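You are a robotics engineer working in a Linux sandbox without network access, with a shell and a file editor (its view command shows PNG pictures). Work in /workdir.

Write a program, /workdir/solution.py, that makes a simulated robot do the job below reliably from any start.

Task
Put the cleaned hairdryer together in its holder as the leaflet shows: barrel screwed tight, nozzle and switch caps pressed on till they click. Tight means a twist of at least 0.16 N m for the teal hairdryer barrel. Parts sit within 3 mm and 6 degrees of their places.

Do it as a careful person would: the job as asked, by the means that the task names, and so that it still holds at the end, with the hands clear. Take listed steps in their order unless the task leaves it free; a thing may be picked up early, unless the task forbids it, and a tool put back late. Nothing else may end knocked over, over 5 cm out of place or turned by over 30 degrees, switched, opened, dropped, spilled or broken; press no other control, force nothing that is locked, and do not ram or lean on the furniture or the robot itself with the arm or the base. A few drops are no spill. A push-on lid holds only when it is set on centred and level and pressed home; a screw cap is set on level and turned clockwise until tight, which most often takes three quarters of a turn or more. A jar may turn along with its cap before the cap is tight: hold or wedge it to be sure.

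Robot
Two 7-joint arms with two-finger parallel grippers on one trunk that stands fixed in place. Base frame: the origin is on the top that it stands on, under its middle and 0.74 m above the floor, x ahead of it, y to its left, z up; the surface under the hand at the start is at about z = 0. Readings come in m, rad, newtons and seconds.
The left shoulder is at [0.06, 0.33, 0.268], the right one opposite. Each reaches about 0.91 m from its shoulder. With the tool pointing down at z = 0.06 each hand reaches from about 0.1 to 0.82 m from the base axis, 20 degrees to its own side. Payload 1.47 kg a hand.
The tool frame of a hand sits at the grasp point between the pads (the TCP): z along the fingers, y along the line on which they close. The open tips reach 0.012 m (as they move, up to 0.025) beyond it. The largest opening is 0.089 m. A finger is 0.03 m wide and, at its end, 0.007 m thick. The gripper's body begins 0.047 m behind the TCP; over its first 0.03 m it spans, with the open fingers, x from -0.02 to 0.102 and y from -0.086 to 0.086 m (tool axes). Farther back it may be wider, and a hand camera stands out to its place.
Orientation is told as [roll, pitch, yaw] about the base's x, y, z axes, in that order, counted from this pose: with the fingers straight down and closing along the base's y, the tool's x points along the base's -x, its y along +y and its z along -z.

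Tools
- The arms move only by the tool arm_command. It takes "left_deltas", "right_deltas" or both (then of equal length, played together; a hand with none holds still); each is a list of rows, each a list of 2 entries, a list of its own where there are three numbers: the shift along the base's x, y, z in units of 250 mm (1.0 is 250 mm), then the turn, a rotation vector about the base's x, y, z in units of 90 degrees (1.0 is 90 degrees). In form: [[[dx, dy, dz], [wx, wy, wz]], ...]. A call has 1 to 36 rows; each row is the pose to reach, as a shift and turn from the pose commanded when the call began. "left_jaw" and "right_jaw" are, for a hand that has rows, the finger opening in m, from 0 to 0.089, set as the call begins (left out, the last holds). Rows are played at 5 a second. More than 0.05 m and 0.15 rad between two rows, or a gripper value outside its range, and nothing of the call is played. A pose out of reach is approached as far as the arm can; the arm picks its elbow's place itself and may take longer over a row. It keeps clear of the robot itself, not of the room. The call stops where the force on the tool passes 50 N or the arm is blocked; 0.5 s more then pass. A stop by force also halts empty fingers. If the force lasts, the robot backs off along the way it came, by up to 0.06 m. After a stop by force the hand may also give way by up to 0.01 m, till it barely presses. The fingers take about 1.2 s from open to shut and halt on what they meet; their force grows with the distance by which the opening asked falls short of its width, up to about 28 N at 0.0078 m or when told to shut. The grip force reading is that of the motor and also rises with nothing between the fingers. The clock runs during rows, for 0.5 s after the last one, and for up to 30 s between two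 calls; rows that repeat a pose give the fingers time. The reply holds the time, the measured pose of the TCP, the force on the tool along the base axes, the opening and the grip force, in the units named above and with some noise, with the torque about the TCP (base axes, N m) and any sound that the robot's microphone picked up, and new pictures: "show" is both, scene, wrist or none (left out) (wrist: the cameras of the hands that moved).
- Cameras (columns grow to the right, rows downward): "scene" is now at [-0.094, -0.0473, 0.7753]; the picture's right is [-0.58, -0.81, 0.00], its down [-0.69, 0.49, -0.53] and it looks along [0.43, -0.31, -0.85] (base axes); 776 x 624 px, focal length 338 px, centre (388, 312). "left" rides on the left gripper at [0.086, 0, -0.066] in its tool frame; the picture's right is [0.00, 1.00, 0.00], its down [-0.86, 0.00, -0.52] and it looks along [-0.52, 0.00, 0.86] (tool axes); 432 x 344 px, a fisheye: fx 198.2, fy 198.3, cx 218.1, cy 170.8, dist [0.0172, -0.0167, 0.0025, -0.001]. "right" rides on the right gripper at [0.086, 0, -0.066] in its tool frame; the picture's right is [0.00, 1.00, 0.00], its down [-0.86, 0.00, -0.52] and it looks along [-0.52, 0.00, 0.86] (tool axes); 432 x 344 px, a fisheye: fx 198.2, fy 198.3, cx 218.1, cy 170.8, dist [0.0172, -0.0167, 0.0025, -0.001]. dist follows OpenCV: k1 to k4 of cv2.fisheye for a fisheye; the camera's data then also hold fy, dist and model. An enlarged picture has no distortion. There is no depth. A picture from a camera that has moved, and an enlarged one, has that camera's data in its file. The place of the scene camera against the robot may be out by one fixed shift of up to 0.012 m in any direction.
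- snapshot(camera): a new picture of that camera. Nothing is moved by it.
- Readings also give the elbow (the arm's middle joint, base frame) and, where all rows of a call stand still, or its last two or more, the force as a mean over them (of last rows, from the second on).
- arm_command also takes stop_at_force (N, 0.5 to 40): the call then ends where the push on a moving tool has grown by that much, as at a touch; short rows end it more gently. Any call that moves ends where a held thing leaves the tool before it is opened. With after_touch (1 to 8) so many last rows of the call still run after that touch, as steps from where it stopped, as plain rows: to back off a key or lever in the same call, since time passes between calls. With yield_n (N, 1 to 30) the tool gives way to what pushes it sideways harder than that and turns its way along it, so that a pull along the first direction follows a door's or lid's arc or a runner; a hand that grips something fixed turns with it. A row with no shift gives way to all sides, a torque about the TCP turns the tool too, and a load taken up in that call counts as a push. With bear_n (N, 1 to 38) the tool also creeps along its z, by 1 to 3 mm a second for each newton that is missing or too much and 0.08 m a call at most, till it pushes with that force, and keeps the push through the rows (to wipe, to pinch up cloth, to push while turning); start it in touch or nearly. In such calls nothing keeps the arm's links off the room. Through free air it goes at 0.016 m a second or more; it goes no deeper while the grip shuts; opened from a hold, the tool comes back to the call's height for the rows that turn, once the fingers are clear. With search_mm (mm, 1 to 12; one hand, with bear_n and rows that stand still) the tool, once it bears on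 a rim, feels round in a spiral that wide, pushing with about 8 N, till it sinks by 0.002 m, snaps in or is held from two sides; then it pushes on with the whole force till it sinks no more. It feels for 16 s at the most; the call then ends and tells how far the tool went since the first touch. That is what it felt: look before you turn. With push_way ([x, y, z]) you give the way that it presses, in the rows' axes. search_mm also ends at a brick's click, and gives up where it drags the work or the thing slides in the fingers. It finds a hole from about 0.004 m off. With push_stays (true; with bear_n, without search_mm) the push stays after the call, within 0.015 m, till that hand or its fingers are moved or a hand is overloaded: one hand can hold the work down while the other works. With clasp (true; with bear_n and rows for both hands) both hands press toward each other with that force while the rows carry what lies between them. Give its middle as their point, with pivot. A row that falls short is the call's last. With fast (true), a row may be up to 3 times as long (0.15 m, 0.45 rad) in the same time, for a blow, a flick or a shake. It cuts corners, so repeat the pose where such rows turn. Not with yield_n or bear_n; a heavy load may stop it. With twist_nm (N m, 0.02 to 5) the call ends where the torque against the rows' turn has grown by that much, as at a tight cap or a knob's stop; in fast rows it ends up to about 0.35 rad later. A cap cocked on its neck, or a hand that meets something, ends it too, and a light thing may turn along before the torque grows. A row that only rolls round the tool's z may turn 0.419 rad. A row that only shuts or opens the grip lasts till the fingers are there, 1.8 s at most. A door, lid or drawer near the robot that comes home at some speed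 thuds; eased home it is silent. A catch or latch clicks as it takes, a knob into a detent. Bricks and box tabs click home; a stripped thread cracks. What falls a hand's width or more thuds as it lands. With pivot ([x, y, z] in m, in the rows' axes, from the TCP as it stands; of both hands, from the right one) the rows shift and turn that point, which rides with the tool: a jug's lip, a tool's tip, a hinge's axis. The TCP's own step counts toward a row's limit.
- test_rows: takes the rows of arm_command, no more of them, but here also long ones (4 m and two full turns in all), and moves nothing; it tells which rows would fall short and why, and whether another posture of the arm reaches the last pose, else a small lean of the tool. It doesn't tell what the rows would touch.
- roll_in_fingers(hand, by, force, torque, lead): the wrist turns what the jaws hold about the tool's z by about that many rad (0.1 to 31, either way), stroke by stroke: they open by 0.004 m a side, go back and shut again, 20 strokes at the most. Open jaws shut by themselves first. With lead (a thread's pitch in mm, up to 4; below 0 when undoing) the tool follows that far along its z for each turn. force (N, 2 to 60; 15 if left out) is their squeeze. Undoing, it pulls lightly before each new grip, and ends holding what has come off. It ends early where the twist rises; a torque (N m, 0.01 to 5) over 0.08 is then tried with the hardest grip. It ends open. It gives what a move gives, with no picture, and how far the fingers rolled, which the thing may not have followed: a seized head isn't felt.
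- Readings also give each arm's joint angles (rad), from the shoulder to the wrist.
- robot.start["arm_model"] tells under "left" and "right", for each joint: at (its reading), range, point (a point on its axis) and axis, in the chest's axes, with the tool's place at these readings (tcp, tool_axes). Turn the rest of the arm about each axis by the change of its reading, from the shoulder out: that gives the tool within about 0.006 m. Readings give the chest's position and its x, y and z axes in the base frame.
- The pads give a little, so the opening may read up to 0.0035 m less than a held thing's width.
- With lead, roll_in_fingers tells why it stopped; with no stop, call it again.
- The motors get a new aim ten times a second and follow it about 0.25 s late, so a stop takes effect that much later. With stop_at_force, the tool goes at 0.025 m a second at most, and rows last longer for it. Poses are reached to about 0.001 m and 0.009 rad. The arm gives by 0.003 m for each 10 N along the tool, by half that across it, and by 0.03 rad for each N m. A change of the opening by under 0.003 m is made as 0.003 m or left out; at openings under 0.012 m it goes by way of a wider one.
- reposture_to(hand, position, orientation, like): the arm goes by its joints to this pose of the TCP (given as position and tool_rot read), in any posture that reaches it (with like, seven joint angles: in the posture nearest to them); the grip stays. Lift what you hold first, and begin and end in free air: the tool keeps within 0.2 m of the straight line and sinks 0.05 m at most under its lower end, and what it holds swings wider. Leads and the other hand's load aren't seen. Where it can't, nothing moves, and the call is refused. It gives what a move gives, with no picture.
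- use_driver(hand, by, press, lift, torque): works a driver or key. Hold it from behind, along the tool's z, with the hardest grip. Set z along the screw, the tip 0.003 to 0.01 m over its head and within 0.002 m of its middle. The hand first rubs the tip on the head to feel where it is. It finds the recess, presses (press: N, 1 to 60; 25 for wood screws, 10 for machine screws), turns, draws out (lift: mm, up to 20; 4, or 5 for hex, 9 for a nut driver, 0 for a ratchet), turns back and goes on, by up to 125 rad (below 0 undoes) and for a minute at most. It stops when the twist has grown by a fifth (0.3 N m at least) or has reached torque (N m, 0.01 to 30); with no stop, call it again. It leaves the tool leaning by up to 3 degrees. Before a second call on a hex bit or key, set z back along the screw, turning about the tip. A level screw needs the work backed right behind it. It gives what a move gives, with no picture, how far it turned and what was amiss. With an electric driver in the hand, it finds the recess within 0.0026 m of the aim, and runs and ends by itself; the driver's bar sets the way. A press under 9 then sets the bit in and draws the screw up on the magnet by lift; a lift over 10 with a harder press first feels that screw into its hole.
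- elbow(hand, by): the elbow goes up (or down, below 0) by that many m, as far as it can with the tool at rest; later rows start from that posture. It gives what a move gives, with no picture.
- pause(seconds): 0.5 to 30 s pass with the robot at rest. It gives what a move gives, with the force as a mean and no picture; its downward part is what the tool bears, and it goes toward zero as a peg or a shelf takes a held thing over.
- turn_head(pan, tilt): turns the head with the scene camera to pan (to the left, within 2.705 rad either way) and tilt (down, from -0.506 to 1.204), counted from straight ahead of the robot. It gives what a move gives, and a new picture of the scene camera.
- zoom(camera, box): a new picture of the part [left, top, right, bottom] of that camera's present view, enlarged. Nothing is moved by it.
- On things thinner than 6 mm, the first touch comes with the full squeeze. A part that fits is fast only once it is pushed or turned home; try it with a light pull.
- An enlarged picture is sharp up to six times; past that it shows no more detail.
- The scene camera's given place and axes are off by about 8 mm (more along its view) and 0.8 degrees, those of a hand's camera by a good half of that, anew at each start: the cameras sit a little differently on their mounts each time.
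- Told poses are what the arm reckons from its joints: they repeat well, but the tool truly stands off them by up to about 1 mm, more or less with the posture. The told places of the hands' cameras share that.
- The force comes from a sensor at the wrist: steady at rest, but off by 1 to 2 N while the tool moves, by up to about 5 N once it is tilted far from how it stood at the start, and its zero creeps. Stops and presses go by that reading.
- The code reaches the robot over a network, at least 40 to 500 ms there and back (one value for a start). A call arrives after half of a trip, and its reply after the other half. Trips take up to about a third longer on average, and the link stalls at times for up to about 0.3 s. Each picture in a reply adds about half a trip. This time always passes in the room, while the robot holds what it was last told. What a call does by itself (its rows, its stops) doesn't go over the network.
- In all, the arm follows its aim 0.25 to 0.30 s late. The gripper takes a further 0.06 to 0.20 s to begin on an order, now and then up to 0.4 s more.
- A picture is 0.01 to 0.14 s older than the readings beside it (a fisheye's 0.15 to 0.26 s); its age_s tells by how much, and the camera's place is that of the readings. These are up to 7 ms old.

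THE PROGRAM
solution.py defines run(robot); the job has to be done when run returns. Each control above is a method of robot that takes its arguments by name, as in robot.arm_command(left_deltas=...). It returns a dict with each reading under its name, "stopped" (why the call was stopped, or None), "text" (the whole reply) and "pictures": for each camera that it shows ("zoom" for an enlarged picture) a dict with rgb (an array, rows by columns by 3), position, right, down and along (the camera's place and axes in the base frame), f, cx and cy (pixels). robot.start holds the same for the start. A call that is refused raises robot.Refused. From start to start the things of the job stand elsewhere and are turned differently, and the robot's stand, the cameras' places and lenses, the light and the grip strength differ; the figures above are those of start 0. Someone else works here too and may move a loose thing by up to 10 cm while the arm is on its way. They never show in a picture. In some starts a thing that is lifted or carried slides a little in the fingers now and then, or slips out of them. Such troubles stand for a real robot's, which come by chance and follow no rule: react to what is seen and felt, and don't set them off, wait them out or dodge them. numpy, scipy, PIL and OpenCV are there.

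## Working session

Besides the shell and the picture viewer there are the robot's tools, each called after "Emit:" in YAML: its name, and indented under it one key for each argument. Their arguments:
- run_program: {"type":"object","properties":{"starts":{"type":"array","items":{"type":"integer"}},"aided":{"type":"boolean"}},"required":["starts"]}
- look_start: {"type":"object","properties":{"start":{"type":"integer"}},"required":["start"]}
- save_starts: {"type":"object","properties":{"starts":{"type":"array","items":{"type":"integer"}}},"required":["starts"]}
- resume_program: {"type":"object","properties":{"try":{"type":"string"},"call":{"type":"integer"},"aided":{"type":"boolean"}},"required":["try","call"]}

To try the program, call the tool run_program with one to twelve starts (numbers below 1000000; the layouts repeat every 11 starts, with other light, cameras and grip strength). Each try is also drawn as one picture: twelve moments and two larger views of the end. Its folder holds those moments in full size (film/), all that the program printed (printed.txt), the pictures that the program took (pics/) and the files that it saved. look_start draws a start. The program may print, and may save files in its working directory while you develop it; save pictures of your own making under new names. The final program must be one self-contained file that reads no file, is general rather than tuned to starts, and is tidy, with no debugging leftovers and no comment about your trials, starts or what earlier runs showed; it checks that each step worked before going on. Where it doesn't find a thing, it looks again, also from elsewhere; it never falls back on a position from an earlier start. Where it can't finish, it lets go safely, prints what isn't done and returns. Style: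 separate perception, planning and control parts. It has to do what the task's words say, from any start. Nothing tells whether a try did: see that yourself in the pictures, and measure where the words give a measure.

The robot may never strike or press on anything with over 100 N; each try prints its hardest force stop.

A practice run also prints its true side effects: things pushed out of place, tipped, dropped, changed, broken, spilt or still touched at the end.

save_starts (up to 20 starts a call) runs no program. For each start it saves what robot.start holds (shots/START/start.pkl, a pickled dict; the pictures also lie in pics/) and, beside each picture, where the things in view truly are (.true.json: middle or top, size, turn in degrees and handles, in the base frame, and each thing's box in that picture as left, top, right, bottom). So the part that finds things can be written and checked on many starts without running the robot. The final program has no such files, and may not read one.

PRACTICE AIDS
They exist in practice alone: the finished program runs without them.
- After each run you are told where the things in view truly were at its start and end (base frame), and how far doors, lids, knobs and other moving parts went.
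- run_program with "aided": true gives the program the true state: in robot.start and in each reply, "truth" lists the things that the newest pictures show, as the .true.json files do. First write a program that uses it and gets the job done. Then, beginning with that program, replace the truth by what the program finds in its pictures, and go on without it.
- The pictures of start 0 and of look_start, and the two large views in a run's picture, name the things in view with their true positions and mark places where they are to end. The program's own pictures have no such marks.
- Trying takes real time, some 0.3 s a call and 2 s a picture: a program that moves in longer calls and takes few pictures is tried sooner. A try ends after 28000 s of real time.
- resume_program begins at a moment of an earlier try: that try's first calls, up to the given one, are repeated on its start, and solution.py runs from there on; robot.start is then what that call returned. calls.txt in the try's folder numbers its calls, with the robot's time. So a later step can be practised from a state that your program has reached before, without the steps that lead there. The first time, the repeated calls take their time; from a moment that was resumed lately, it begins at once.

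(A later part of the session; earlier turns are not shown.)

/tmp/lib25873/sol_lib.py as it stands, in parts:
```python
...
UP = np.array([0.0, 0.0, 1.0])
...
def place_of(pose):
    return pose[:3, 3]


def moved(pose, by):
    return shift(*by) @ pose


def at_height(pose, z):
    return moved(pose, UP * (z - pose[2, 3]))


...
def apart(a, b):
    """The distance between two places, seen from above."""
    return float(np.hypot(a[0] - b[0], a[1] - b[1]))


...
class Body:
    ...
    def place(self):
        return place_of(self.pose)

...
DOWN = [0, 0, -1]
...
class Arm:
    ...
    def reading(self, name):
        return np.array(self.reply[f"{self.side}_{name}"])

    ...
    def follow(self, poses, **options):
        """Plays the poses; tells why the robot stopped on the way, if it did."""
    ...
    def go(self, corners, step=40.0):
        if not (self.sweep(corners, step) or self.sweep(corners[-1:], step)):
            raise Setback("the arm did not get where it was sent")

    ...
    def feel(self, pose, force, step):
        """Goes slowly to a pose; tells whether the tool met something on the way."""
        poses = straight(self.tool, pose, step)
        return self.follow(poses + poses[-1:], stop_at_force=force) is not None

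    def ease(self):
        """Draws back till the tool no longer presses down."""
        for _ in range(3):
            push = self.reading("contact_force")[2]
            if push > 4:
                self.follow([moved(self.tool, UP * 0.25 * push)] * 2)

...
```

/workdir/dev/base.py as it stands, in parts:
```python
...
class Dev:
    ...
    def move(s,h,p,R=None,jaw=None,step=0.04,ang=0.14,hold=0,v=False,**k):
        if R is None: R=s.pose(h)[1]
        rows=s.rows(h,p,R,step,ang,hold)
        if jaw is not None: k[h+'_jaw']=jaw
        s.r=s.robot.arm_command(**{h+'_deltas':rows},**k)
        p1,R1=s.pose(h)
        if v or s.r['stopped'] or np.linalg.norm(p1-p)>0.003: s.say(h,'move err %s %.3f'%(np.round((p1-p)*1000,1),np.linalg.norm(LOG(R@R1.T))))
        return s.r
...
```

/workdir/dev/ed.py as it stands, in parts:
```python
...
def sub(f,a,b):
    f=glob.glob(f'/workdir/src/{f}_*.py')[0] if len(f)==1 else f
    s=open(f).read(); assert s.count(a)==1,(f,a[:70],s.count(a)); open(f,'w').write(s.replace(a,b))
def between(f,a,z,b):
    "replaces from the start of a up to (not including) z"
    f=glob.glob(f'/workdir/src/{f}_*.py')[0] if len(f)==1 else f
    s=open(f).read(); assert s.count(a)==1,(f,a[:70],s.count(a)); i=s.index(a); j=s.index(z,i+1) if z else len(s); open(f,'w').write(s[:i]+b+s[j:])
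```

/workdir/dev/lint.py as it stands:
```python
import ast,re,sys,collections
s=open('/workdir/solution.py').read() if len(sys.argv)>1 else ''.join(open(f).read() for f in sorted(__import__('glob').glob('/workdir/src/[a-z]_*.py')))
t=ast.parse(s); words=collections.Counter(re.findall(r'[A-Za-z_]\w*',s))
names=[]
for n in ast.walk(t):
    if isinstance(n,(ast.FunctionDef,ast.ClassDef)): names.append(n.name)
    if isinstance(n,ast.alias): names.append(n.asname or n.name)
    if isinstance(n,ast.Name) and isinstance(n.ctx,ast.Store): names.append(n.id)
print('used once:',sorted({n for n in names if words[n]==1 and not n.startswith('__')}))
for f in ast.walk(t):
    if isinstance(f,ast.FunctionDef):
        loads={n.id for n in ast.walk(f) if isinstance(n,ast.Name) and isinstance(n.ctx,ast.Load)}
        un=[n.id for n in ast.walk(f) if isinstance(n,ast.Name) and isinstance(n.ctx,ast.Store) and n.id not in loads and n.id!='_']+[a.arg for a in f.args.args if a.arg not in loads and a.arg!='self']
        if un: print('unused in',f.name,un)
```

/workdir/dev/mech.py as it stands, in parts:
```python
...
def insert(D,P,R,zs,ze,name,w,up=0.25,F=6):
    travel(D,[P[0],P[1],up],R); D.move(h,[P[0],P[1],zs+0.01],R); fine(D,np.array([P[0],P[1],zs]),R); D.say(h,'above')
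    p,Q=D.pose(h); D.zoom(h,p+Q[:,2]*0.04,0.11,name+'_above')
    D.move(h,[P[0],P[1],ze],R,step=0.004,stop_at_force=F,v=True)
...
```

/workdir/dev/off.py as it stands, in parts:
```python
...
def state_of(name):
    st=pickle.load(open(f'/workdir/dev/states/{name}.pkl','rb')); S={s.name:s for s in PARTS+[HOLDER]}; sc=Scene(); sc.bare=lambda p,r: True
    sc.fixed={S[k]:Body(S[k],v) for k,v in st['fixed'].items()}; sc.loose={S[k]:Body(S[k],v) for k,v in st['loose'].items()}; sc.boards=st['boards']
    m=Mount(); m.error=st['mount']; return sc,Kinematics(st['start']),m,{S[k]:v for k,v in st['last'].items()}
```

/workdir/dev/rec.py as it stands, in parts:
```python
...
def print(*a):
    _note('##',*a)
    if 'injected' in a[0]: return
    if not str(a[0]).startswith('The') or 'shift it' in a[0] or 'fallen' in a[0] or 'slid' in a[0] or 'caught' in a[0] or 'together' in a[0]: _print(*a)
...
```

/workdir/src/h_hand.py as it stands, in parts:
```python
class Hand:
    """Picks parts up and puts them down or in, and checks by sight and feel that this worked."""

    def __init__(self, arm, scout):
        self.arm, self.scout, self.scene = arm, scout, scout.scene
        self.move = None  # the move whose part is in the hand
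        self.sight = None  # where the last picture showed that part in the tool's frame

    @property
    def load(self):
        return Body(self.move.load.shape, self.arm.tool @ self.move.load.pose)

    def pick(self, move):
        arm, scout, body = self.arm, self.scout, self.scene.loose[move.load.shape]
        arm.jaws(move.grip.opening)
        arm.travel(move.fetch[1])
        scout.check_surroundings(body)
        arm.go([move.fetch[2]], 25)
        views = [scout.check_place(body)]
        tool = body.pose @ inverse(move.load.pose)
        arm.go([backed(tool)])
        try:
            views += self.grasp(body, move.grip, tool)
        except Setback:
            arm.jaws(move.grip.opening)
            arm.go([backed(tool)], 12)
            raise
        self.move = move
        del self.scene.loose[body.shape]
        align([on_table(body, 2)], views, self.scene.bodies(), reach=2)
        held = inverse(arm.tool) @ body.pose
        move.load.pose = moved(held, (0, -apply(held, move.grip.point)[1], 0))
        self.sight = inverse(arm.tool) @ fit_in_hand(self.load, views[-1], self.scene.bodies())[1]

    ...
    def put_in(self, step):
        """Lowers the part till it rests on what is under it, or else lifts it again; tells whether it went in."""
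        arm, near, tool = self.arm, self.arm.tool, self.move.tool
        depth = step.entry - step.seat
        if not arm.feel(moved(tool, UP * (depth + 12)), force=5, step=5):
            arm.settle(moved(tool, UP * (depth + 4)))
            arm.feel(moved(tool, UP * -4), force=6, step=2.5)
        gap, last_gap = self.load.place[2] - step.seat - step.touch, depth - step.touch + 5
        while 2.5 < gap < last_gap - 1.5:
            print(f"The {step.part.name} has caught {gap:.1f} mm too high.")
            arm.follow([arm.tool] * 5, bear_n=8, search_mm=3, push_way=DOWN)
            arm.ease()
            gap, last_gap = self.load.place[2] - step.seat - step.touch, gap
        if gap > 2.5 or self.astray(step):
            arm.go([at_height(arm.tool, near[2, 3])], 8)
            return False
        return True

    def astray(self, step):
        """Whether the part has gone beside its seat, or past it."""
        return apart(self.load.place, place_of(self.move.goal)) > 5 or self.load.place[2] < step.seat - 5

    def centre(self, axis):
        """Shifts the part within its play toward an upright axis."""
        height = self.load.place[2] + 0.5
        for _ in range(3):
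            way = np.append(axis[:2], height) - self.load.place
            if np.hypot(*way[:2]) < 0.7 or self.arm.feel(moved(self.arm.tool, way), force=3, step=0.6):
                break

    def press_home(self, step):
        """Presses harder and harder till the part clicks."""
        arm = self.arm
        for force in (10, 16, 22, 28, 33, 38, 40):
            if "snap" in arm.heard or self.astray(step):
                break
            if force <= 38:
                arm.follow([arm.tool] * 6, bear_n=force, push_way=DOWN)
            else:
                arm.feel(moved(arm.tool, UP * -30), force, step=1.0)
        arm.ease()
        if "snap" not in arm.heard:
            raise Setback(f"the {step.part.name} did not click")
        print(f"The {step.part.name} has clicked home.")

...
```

```bash
cd /workdir/dev; cat > /tmp/e3.py <<'E'
import sys; sys.path.insert(0,'/workdir/dev')
from ed import *
between('h','    def press_home(self, step):','        arm.ease()\n        if "snap" not in','''    def press_home(self, step):
        """Presses harder and harder till the part clicks, and then once more, which sets it level."""
        arm = self.arm
        for force in (10, 16, 22, 28, 33, 38):
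            clicked = "snap" in arm.heard
            arm.follow([arm.tool] * 6, bear_n=force, push_way=DOWN)
            if clicked or self.beside_goal or arm.reading("contact_force")[2] < 3 and "snap" not in arm.heard:
                break
        else:
            if "snap" not in arm.heard:
                arm.feel(moved(arm.tool, UP * -30), force=40, step=1.0)
''')
between('h','        if gap > 2.5 or self.astray(step):','    def centre(','''        if gap > 2.5 or self.beside_goal or self.load.place[2] < step.seat - 5:
            arm.go([at_height(arm.tool, near[2, 3])], 8)
            return False
        return True

''')
sub('h','''    def pick(self, move):''','''    @property
    def beside_goal(self):
        return apart(self.load.place, place_of(self.move.goal)) > 5

    def pick(self, move):''')
E
python3 /tmp/e3.py; cd ..; grep -n "astray" src/*; sed -n '/def put_in/,/def screw_tight/p' src/h_hand.py; python3 - <<'E'
import pickle,glob,numpy as np
out=[];o2=[]
for d in sorted(glob.glob('/workdir/runs/02[2-9]*')+glob.glob('/workdir/runs/03[0-5]*')):
    try: L=pickle.load(open(d+'/rec.pkl','rb'))
    except Exception: continue
    for i,(n,a,r) in enumerate(L):
        if isinstance(r,dict) and a.get('bear_n',0)>=10: out.append((r['right_contact_force'][2],a['bear_n'],d[-11:],i,'snap' in r['text']))
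        if isinstance(r,dict) and a.get('stop_at_force')==40: o2.append((d[-11:],i,r['right_contact_force'],r['stopped']))
print(len(out),sorted(out)[:14]); print(o2)
E
```

```text
    def put_in(self, step):
        """Lowers the part till it rests on what is under it, or else lifts it again; tells whether it went in."""
        arm, near, tool = self.arm, self.arm.tool, self.move.tool
        depth = step.entry - step.seat
        if not arm.feel(moved(tool, UP * (depth + 12)), force=5, step=5):
            arm.settle(moved(tool, UP * (depth + 4)))
            arm.feel(moved(tool, UP * -4), force=6, step=2.5)
        gap, last_gap = self.load.place[2] - step.seat - step.touch, depth - step.touch + 5
        while 2.5 < gap < last_gap - 1.5:
            print(f"The {step.part.name} has caught {gap:.1f} mm too high.")
            arm.follow([arm.tool] * 5, bear_n=8, search_mm=3, push_way=DOWN)
            arm.ease()
            gap, last_gap = self.load.place[2] - step.seat - step.touch, gap
        if gap > 2.5 or self.beside_goal or self.load.place[2] < step.seat - 5:
            arm.go([at_height(arm.tool, near[2, 3])], 8)
            return False
        return True

    def centre(self, axis):
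        """Shifts the part within its play toward an upright axis."""
        height = self.load.place[2] + 0.5
        for _ in range(3):
            way = np.append(axis[:2], height) - self.load.place
            if np.hypot(*way[:2]) < 0.7 or self.arm.feel(moved(self.arm.tool, way), force=3, step=0.6):
                break

    def press_home(self, step):
        """Presses harder and harder till the part clicks, and then once more, which sets it level."""
        arm = self.arm
        for force in (10, 16, 22, 28, 33, 38):
            clicked = "snap" in arm.heard
            arm.follow([arm.tool] * 6, bear_n=force, push_way=DOWN)
            if clicked or self.beside_goal or arm.reading("contact_force")[2] < 3 and "snap" not in arm.heard:
                break
        else:
            if "snap" not in arm.heard:
                arm.feel(moved(arm.tool, UP * -30), force=40, step=1.0)
        arm.ease()
        if "snap" not in arm.heard:
            raise Setback(f"the {step.part.name} did not click")
        print(f"The {step.part.name} has clicked home.")

    def screw_tight(self, step):
286 [(0.0, 10, '34_start104', 522, False), (0.0, 10, '34_start104', 578, False), (0.2, 10, '34_start104', 634, False), (0.4, 10, '34_start104', 691, False), (0.4, 10, '34_start104', 748, False), (7.4, 10, '023_start13', 379, False), (7.6, 10, '026_start17', 431, False), (8.1, 10, '027_start31', 371, False), (8.1, 10, '032_start64', 366, False), (8.2, 10, '022_start23', 576, False), (8.2, 10, '35_start107', 505, False), (8.5, 10, '023_start13', 449, False), (8.6, 10, '026_start19', 452, False), (8.6, 10, '032_start64', 431, False)]
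[('029_start50', 748, [-0.2, 0.8, 6.2], 'stopped in row 6 (right hand): the force on the tool passed its limit at 52 N (the readings are from after the stop); the commanded pose is now the measured one')]
```

```bash
cd /workdir && ls && cat dev/build.sh
```

```text
__pycache__
dev
pics
runs
shots
solution.py
src
src_022
src_025
src_027
src_030
src_032
src_033
start0
#!/bin/bash
cd /workdir
if [ "$1" = clean ]; then cat src/[a-z]_*.py > solution.py; else cat src/[a-z]_*.py dev/rec.py ${1:+dev/$1.py} > solution.py; fi
python3 -m py_compile solution.py && wc -l solution.py
```

```bash
cd /workdir && dev/build.sh && python3 dev/lint.py; awk 'length>120' src/*; grep -n "def press_home" -A48 src/i_job.py; ls runs | tail -5
```

```text
2215 solution.py
used once: []
034_start104
035_start102
035_start104
035_start107
036_start104
```

```bash
cd /workdir && grep -n "def press_home" src/*; wc -l src/*; cat src/h_hand.py
```

```text
src/h_hand.py:141:    def press_home(self, step):
   127 src/a_base.py
   318 src/b_shapes.py
   478 src/c_vision.py
   147 src/d_scene.py
   431 src/e_plan.py
   163 src/f_arm.py
   176 src/g_scout.py
   185 src/h_hand.py
   136 src/i_job.py
  2161 total
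class Hand:
    """Picks parts up and puts them down or in, and checks by sight and feel that this worked."""

    def __init__(self, arm, scout):
        self.arm, self.scout, self.scene = arm, scout, scout.scene
        self.move = None  # the move whose part is in the hand
        self.sight = None  # where the last picture showed that part in the tool's frame

    @property
    def load(self):
        return Body(self.move.load.shape, self.arm.tool @ self.move.load.pose)

    @property
    def beside_goal(self):
        return apart(self.load.place, place_of(self.move.goal)) > 5

    def pick(self, move):
        arm, scout, body = self.arm, self.scout, self.scene.loose[move.load.shape]
        arm.jaws(move.grip.opening)
        arm.travel(move.fetch[1])
        scout.check_surroundings(body)
        arm.go([move.fetch[2]], 25)
        views = [scout.check_place(body)]
        tool = body.pose @ inverse(move.load.pose)
        arm.go([backed(tool)])
        try:
            views += self.grasp(body, move.grip, tool)
        except Setback:
            arm.jaws(move.grip.opening)
            arm.go([backed(tool)], 12)
            raise
        self.move = move
        del self.scene.loose[body.shape]
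        align([on_table(body, 2)], views, self.scene.bodies(), reach=2)
        held = inverse(arm.tool) @ body.pose
        move.load.pose = moved(held, (0, -apply(held, move.grip.point)[1], 0))
        self.sight = inverse(arm.tool) @ fit_in_hand(self.load, views[-1], self.scene.bodies())[1]

    def grasp(self, body, grip, tool):
        """Puts the fingers round a part and shuts them; gives views of it from before and after they shut."""
        arm, name = self.arm, body.shape.name
        if arm.feel(backed(tool, 5), force=5, step=5) or arm.feel(tool, force=5, step=2.5):
            raise Setback(f"the fingers met something on their way to the {name}")
        before = self.scout.check_place(body)
        arm.jaws(0)
        if not -4 < arm.opening - grip.width < 2:
            self.scout.lose(body.shape, body.middle)
            raise Setback(f"the fingers closed to {arm.opening:.0f} mm, not on the {name}")
        return [before, arm.close_view(body)]

    def nudge(self, body, nudge):
        """Shifts a part with the shut fingers."""
        arm = self.arm
        arm.jaws(0)
        arm.travel(nudge.fetch[1])
        self.scout.check_surroundings(body)
        arm.go([nudge.fetch[2]], 25)
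        self.scout.lose(body.shape, body.middle + nudge.stroke)
        if arm.feel(moved(nudge.fetch[3], UP * -6 * nudge.on_top), force=3, step=2.5) == nudge.on_top:
            manner = dict(bear_n=4, push_way=DOWN) if nudge.on_top else dict(stop_at_force=6)
            arm.follow(straight(arm.tool, moved(arm.tool, nudge.stroke), 2), **manner)
        arm.go([at_height(arm.tool, nudge.fetch[2][2, 3])], 10)

    def measure_slide(self):
        """Looks how the part now sits in the fingers, and takes that into account.

        Tells how far it has slid, 1 being as much as still lets it be aimed well; infinite if it is not found there.
        """
        arm, load, shape = self.arm, self.move.load, self.move.load.shape
        expected = Body(shape, arm.tool @ self.sight)
        share, pose = find_in_hand(expected, arm.close_view(expected), self.scene.bodies(), self.move.clearance)
        if share < 0.45 or abs(arm.opening - self.move.grip.width) > 5:
            return np.inf
        shifted = np.linalg.norm(apply(pose, shape.middle) - expected.middle)
        tipped = np.linalg.norm(turn_between(expected.pose, pose)) / DEG
        if shifted > 1.5 or tipped > max(2.5, 1.5 / shape.radius / DEG):
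            print(f"The {shape.name} has slid by {shifted:.1f} mm and {tipped:.0f} degrees in the fingers.")
            sight = inverse(arm.tool) @ pose
            load.pose, self.sight = sight @ inverse(self.sight) @ load.pose, sight
        return max(shifted / 7, tipped / (2.5 if shape.period > 3 else 9))

    def keeps_hold(self):
        """Whether the part is still between the fingers; if not, notes where it was lost."""
        self.arm.jaws(0)
        if not self.arm.holds:
            self.scout.lose(self.load.shape, self.load.middle)
            self.move = None
        return self.arm.holds

    def carry(self):
        """Lifts the part and carries it to a little over its goal."""
        tool, way = self.arm.tool, self.move.carry
        self.arm.go(straight(tool, at_height(tool, way[0][2, 3]), 12) + way[1:], 25)

    def release(self):
        """Lets go of the part and draws back; gives the part as it was left."""
        body = self.load
        self.arm.jaws(self.move.grip.opening)
        self.move = None
        self.arm.go([moved(self.arm.tool, UP * 25)], 6)
        return body

    def set_down(self):
        """Sets the part on the table, and gives it as it was left. If it can't rest like that, it counts as lost."""
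        goal, tool = self.move.goal, self.move.tool
        if not self.arm.feel(moved(tool, UP * 10), force=4, step=5):
            self.arm.feel(moved(tool, UP * -15), force=4, step=2)
        body = self.release()
        self.scout.lose(body.shape, body.middle)
        steady = any(abs(tilt_of(goal) / DEG - tilt) < 3 for tilt, _ in body.shape.rests)
        if steady and abs(body.place[2] - goal[2, 3]) < 6:
            self.scene.loose[body.shape] = Body(body.shape, moved(goal, (body.place - place_of(goal)) * (1, 1, 0)))
        return body

    def put_in(self, step):
        """Lowers the part till it rests on what is under it, or else lifts it again; tells whether it went in."""
        arm, near, tool = self.arm, self.arm.tool, self.move.tool
        depth = step.entry - step.seat
        if not arm.feel(moved(tool, UP * (depth + 12)), force=5, step=5):
            arm.settle(moved(tool, UP * (depth + 4)))
            arm.feel(moved(tool, UP * -4), force=6, step=2.5)
        gap, last_gap = self.load.place[2] - step.seat - step.touch, depth - step.touch + 5
        while 2.5 < gap < last_gap - 1.5:
            print(f"The {step.part.name} has caught {gap:.1f} mm too high.")
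            arm.follow([arm.tool] * 5, bear_n=8, search_mm=3, push_way=DOWN)
            arm.ease()
            gap, last_gap = self.load.place[2] - step.seat - step.touch, gap
        if gap > 2.5 or self.beside_goal or self.load.place[2] < step.seat - 5:
            arm.go([at_height(arm.tool, near[2, 3])], 8)
            return False
        return True

    def centre(self, axis):
        """Shifts the part within its play toward an upright axis."""
        height = self.load.place[2] + 0.5
        for _ in range(3):
            way = np.append(axis[:2], height) - self.load.place
            if np.hypot(*way[:2]) < 0.7 or self.arm.feel(moved(self.arm.tool, way), force=3, step=0.6):
                break

    def press_home(self, step):
        """Presses harder and harder till the part clicks, and then once more, which sets it level."""
        arm = self.arm
        for force in (10, 16, 22, 28, 33, 38):
            clicked = "snap" in arm.heard
            arm.follow([arm.tool] * 6, bear_n=force, push_way=DOWN)
            if clicked or self.beside_goal or arm.reading("contact_force")[2] < 3 and "snap" not in arm.heard:
                break
        else:
            if "snap" not in arm.heard:
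                arm.feel(moved(arm.tool, UP * -30), force=40, step=1.0)
        arm.ease()
        if "snap" not in arm.heard:
            raise Setback(f"the {step.part.name} did not click")
        print(f"The {step.part.name} has clicked home.")

    def screw_tight(self, step):
        """Turns the barrel clockwise, stroke by stroke, and then little by little till it is tight."""
        arm, axis = self.arm, shift(*place_of(self.move.goal))

        def turned(angles):
            return [axis @ turn(0, 0, -angle) @ inverse(axis) @ arm.tool for angle in angles] or [arm.tool]

        for _ in range(8):
            stroke = np.arange(0.145, min(MOST_TWIST - arm.wrist_turn, 5.3), 0.145)
            snug = arm.follow(turned(stroke), bear_n=4, twist_nm=0.1)
            barrel = at_height(axis, self.load.place[2])
            arm.jaws(self.move.grip.opening)
            arm.follow(turned(-np.arange(0.13, arm.wrist_turn + MOST_TWIST, 0.13)))
            arm.go([tool_pose((*axis[:2, 3], arm.tool[2, 3]), heading_of(arm.tool))])
            zero = arm.reading("ft_torque")[2]
            arm.jaws(0)
            self.move.load.pose = inverse(arm.tool) @ barrel
            for _ in range(25 if snug else 0):
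                arm.follow(turned([0.04, 0.04]))
                twist = arm.reading("ft_torque")[2] - zero
                if twist >= TIGHT:
                    print(f"The barrel is tight at {twist:.2f} N m.")
                    return
        if self.load.place[2] < step.seat + step.touch - 2:
            self.release()
            raise Failure("the barrel does not get tight")
        raise Setback("the barrel's thread does not take")
```

```bash
cd /workdir && cat src/i_job.py
```

```text
# ======================================================================================================================
# The job
# ======================================================================================================================

MOST_MOVES = 14  # of one part, those that only bring it within better reach included


class Job:
    """Goes through the leaflet's steps, each till its part is seen to be in place."""

    def __init__(self, robot):
        self.arm, self.idle_arm, self.scene = Arm(robot, "right"), Arm(robot, "left"), Scene()
        self.scout = Scout(self.arm, self.scene)
        self.hand, self.kinematics = Hand(self.arm, self.scout), Kinematics(robot.start)
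        self.tried = {step: [] for step in STEPS}  # the tool's poses in the grasps made so far

    @property
    def steps_left(self):
        return [step for step in STEPS if step.part not in self.scene.fixed]

    def planner(self, step):
        return Planner(self.scene, step, self.kinematics, self.arm.reaches)

    def run(self):
        self.clear_idle_arm()
        self.scout.find_all()
        moves = Counter()
        while self.steps_left:
            step = self.steps_left[0]
            moves[step] += 1
            if moves[step] > MOST_MOVES:
                raise Failure(f"the {step.part.name} did not get into its place in {MOST_MOVES} moves")
            try:
                self.advance(step)
            except Setback as setback:
                print(f"Setback: {setback}.")

    def clear_idle_arm(self):
        arm = self.idle_arm
        azimuth, twist, _ = ring_place(arm.tool, arm.base)
        arm.go(swing((azimuth, twist, 280), (70 * DEG, twist, 280), height=max(320, arm.tool[2, 3]), base=arm.base))

    def advance(self, step):
        """Makes one move with the step's part: into its place, or to where it can be taken better."""
        self.free_hand(step)
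        if step.part not in self.scene.loose:
            self.scout.locate(step)
        if step.part in self.scene.fixed:
            print(f"The {step.part.name} has fallen into its place.")
            return
        if step.along and not self.tried[step]:
            self.scout.check_work(step)
        self.arm.ascend()
        planner = self.planner(step)
        move = planner.next_move(self.tried[step])
        if move is None:
            self.make_room(planner)
            return
        self.tried[step].append(move.fetch[-1])
        self.hand.pick(move)
        self.hand.carry()
        if move.seats:
            self.fit(step, planner)
        else:
            self.check_load(planner)
            self.hand.set_down()

    def make_room(self, planner):
        body, nudge = self.scene.loose[planner.step.part], planner.nudge()
        if nudge is None:
            self.scout.lose(body.shape, body.middle)
            raise Setback(f"the {body.shape.name} can't be got at where it is")
        print(f"The fingers can't get round the {body.shape.name}, so they shift it first.")
        self.hand.nudge(body, nudge)

    def check_load(self, planner, most_slide=np.inf):
        if not (self.hand.measure_slide() < most_slide and planner.allows(self.hand.move)):
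            raise Setback(f"the {planner.step.part.name} no longer sits well in the fingers")

    def fit(self, step, planner):
        """Puts in the part that the hand holds over its seat, fastens it, and looks at it.

        A part that has slid far is rather taken anew, unless it does so time and again.
        """
        hand, self.arm.heard = self.hand, ""
        for _ in range(3):
            self.check_load(planner, most_slide=1 + len(self.tried[step]) // 4)
            if hand.put_in(step):
                break
        else:
            raise Setback(f"the {step.part.name} does not go in")
        if step.fastening == "snap":
            hand.press_home(step)
        elif step.fastening == "screw":
            hand.screw_tight(step)
        else:
            hand.centre(axis_of(step, self.scene))
        self.scout.inspect(step, hand.release())
        print(f"The {step.part.name} is in its place.")

    def free_hand(self, step):
        """Sets down what a setback has left in the hand, and checks the work that it may have touched."""
        hand = self.hand
        if hand.move and hand.keeps_hold():
            was_to_go_in = hand.move.seats
            self.arm.ease()
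            self.arm.go([moved(self.arm.tool, UP * 25)], 8)
            hand.measure_slide()
            if not self.planner(step).way_out(hand.move, self.arm.tool):
                raise Failure(f"there is no room to set the {step.part.name} down")
            hand.carry()
            self.scout.lose(step.part, hand.set_down().middle)
            if was_to_go_in:
                self.scout.check_work(step)

    def withdraw(self):
        """Leaves the hand empty and clear of the work."""
        try:
            for step in self.steps_left[:1]:
                self.free_hand(step)
        except (Failure, Setback):
            if self.hand.move and self.hand.keeps_hold():
                self.arm.feel(at_height(self.arm.tool, 20), force=4, step=5)
                self.hand.release()
        self.arm.travel(station(-90 * DEG))


def run(robot):
    job = Job(robot)
    for stage in (job.run, job.withdraw):
        try:
            stage()
        except (Failure, Setback, robot.Refused) as trouble:
            print(f"Stopped: {trouble}.")
    missing = ", ".join(step.part.name for step in job.steps_left)
    print(f"Not done: {missing}." if missing else "The hairdryer is put together.")
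```

```bash
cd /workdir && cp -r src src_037
```

```text
(no output)
```

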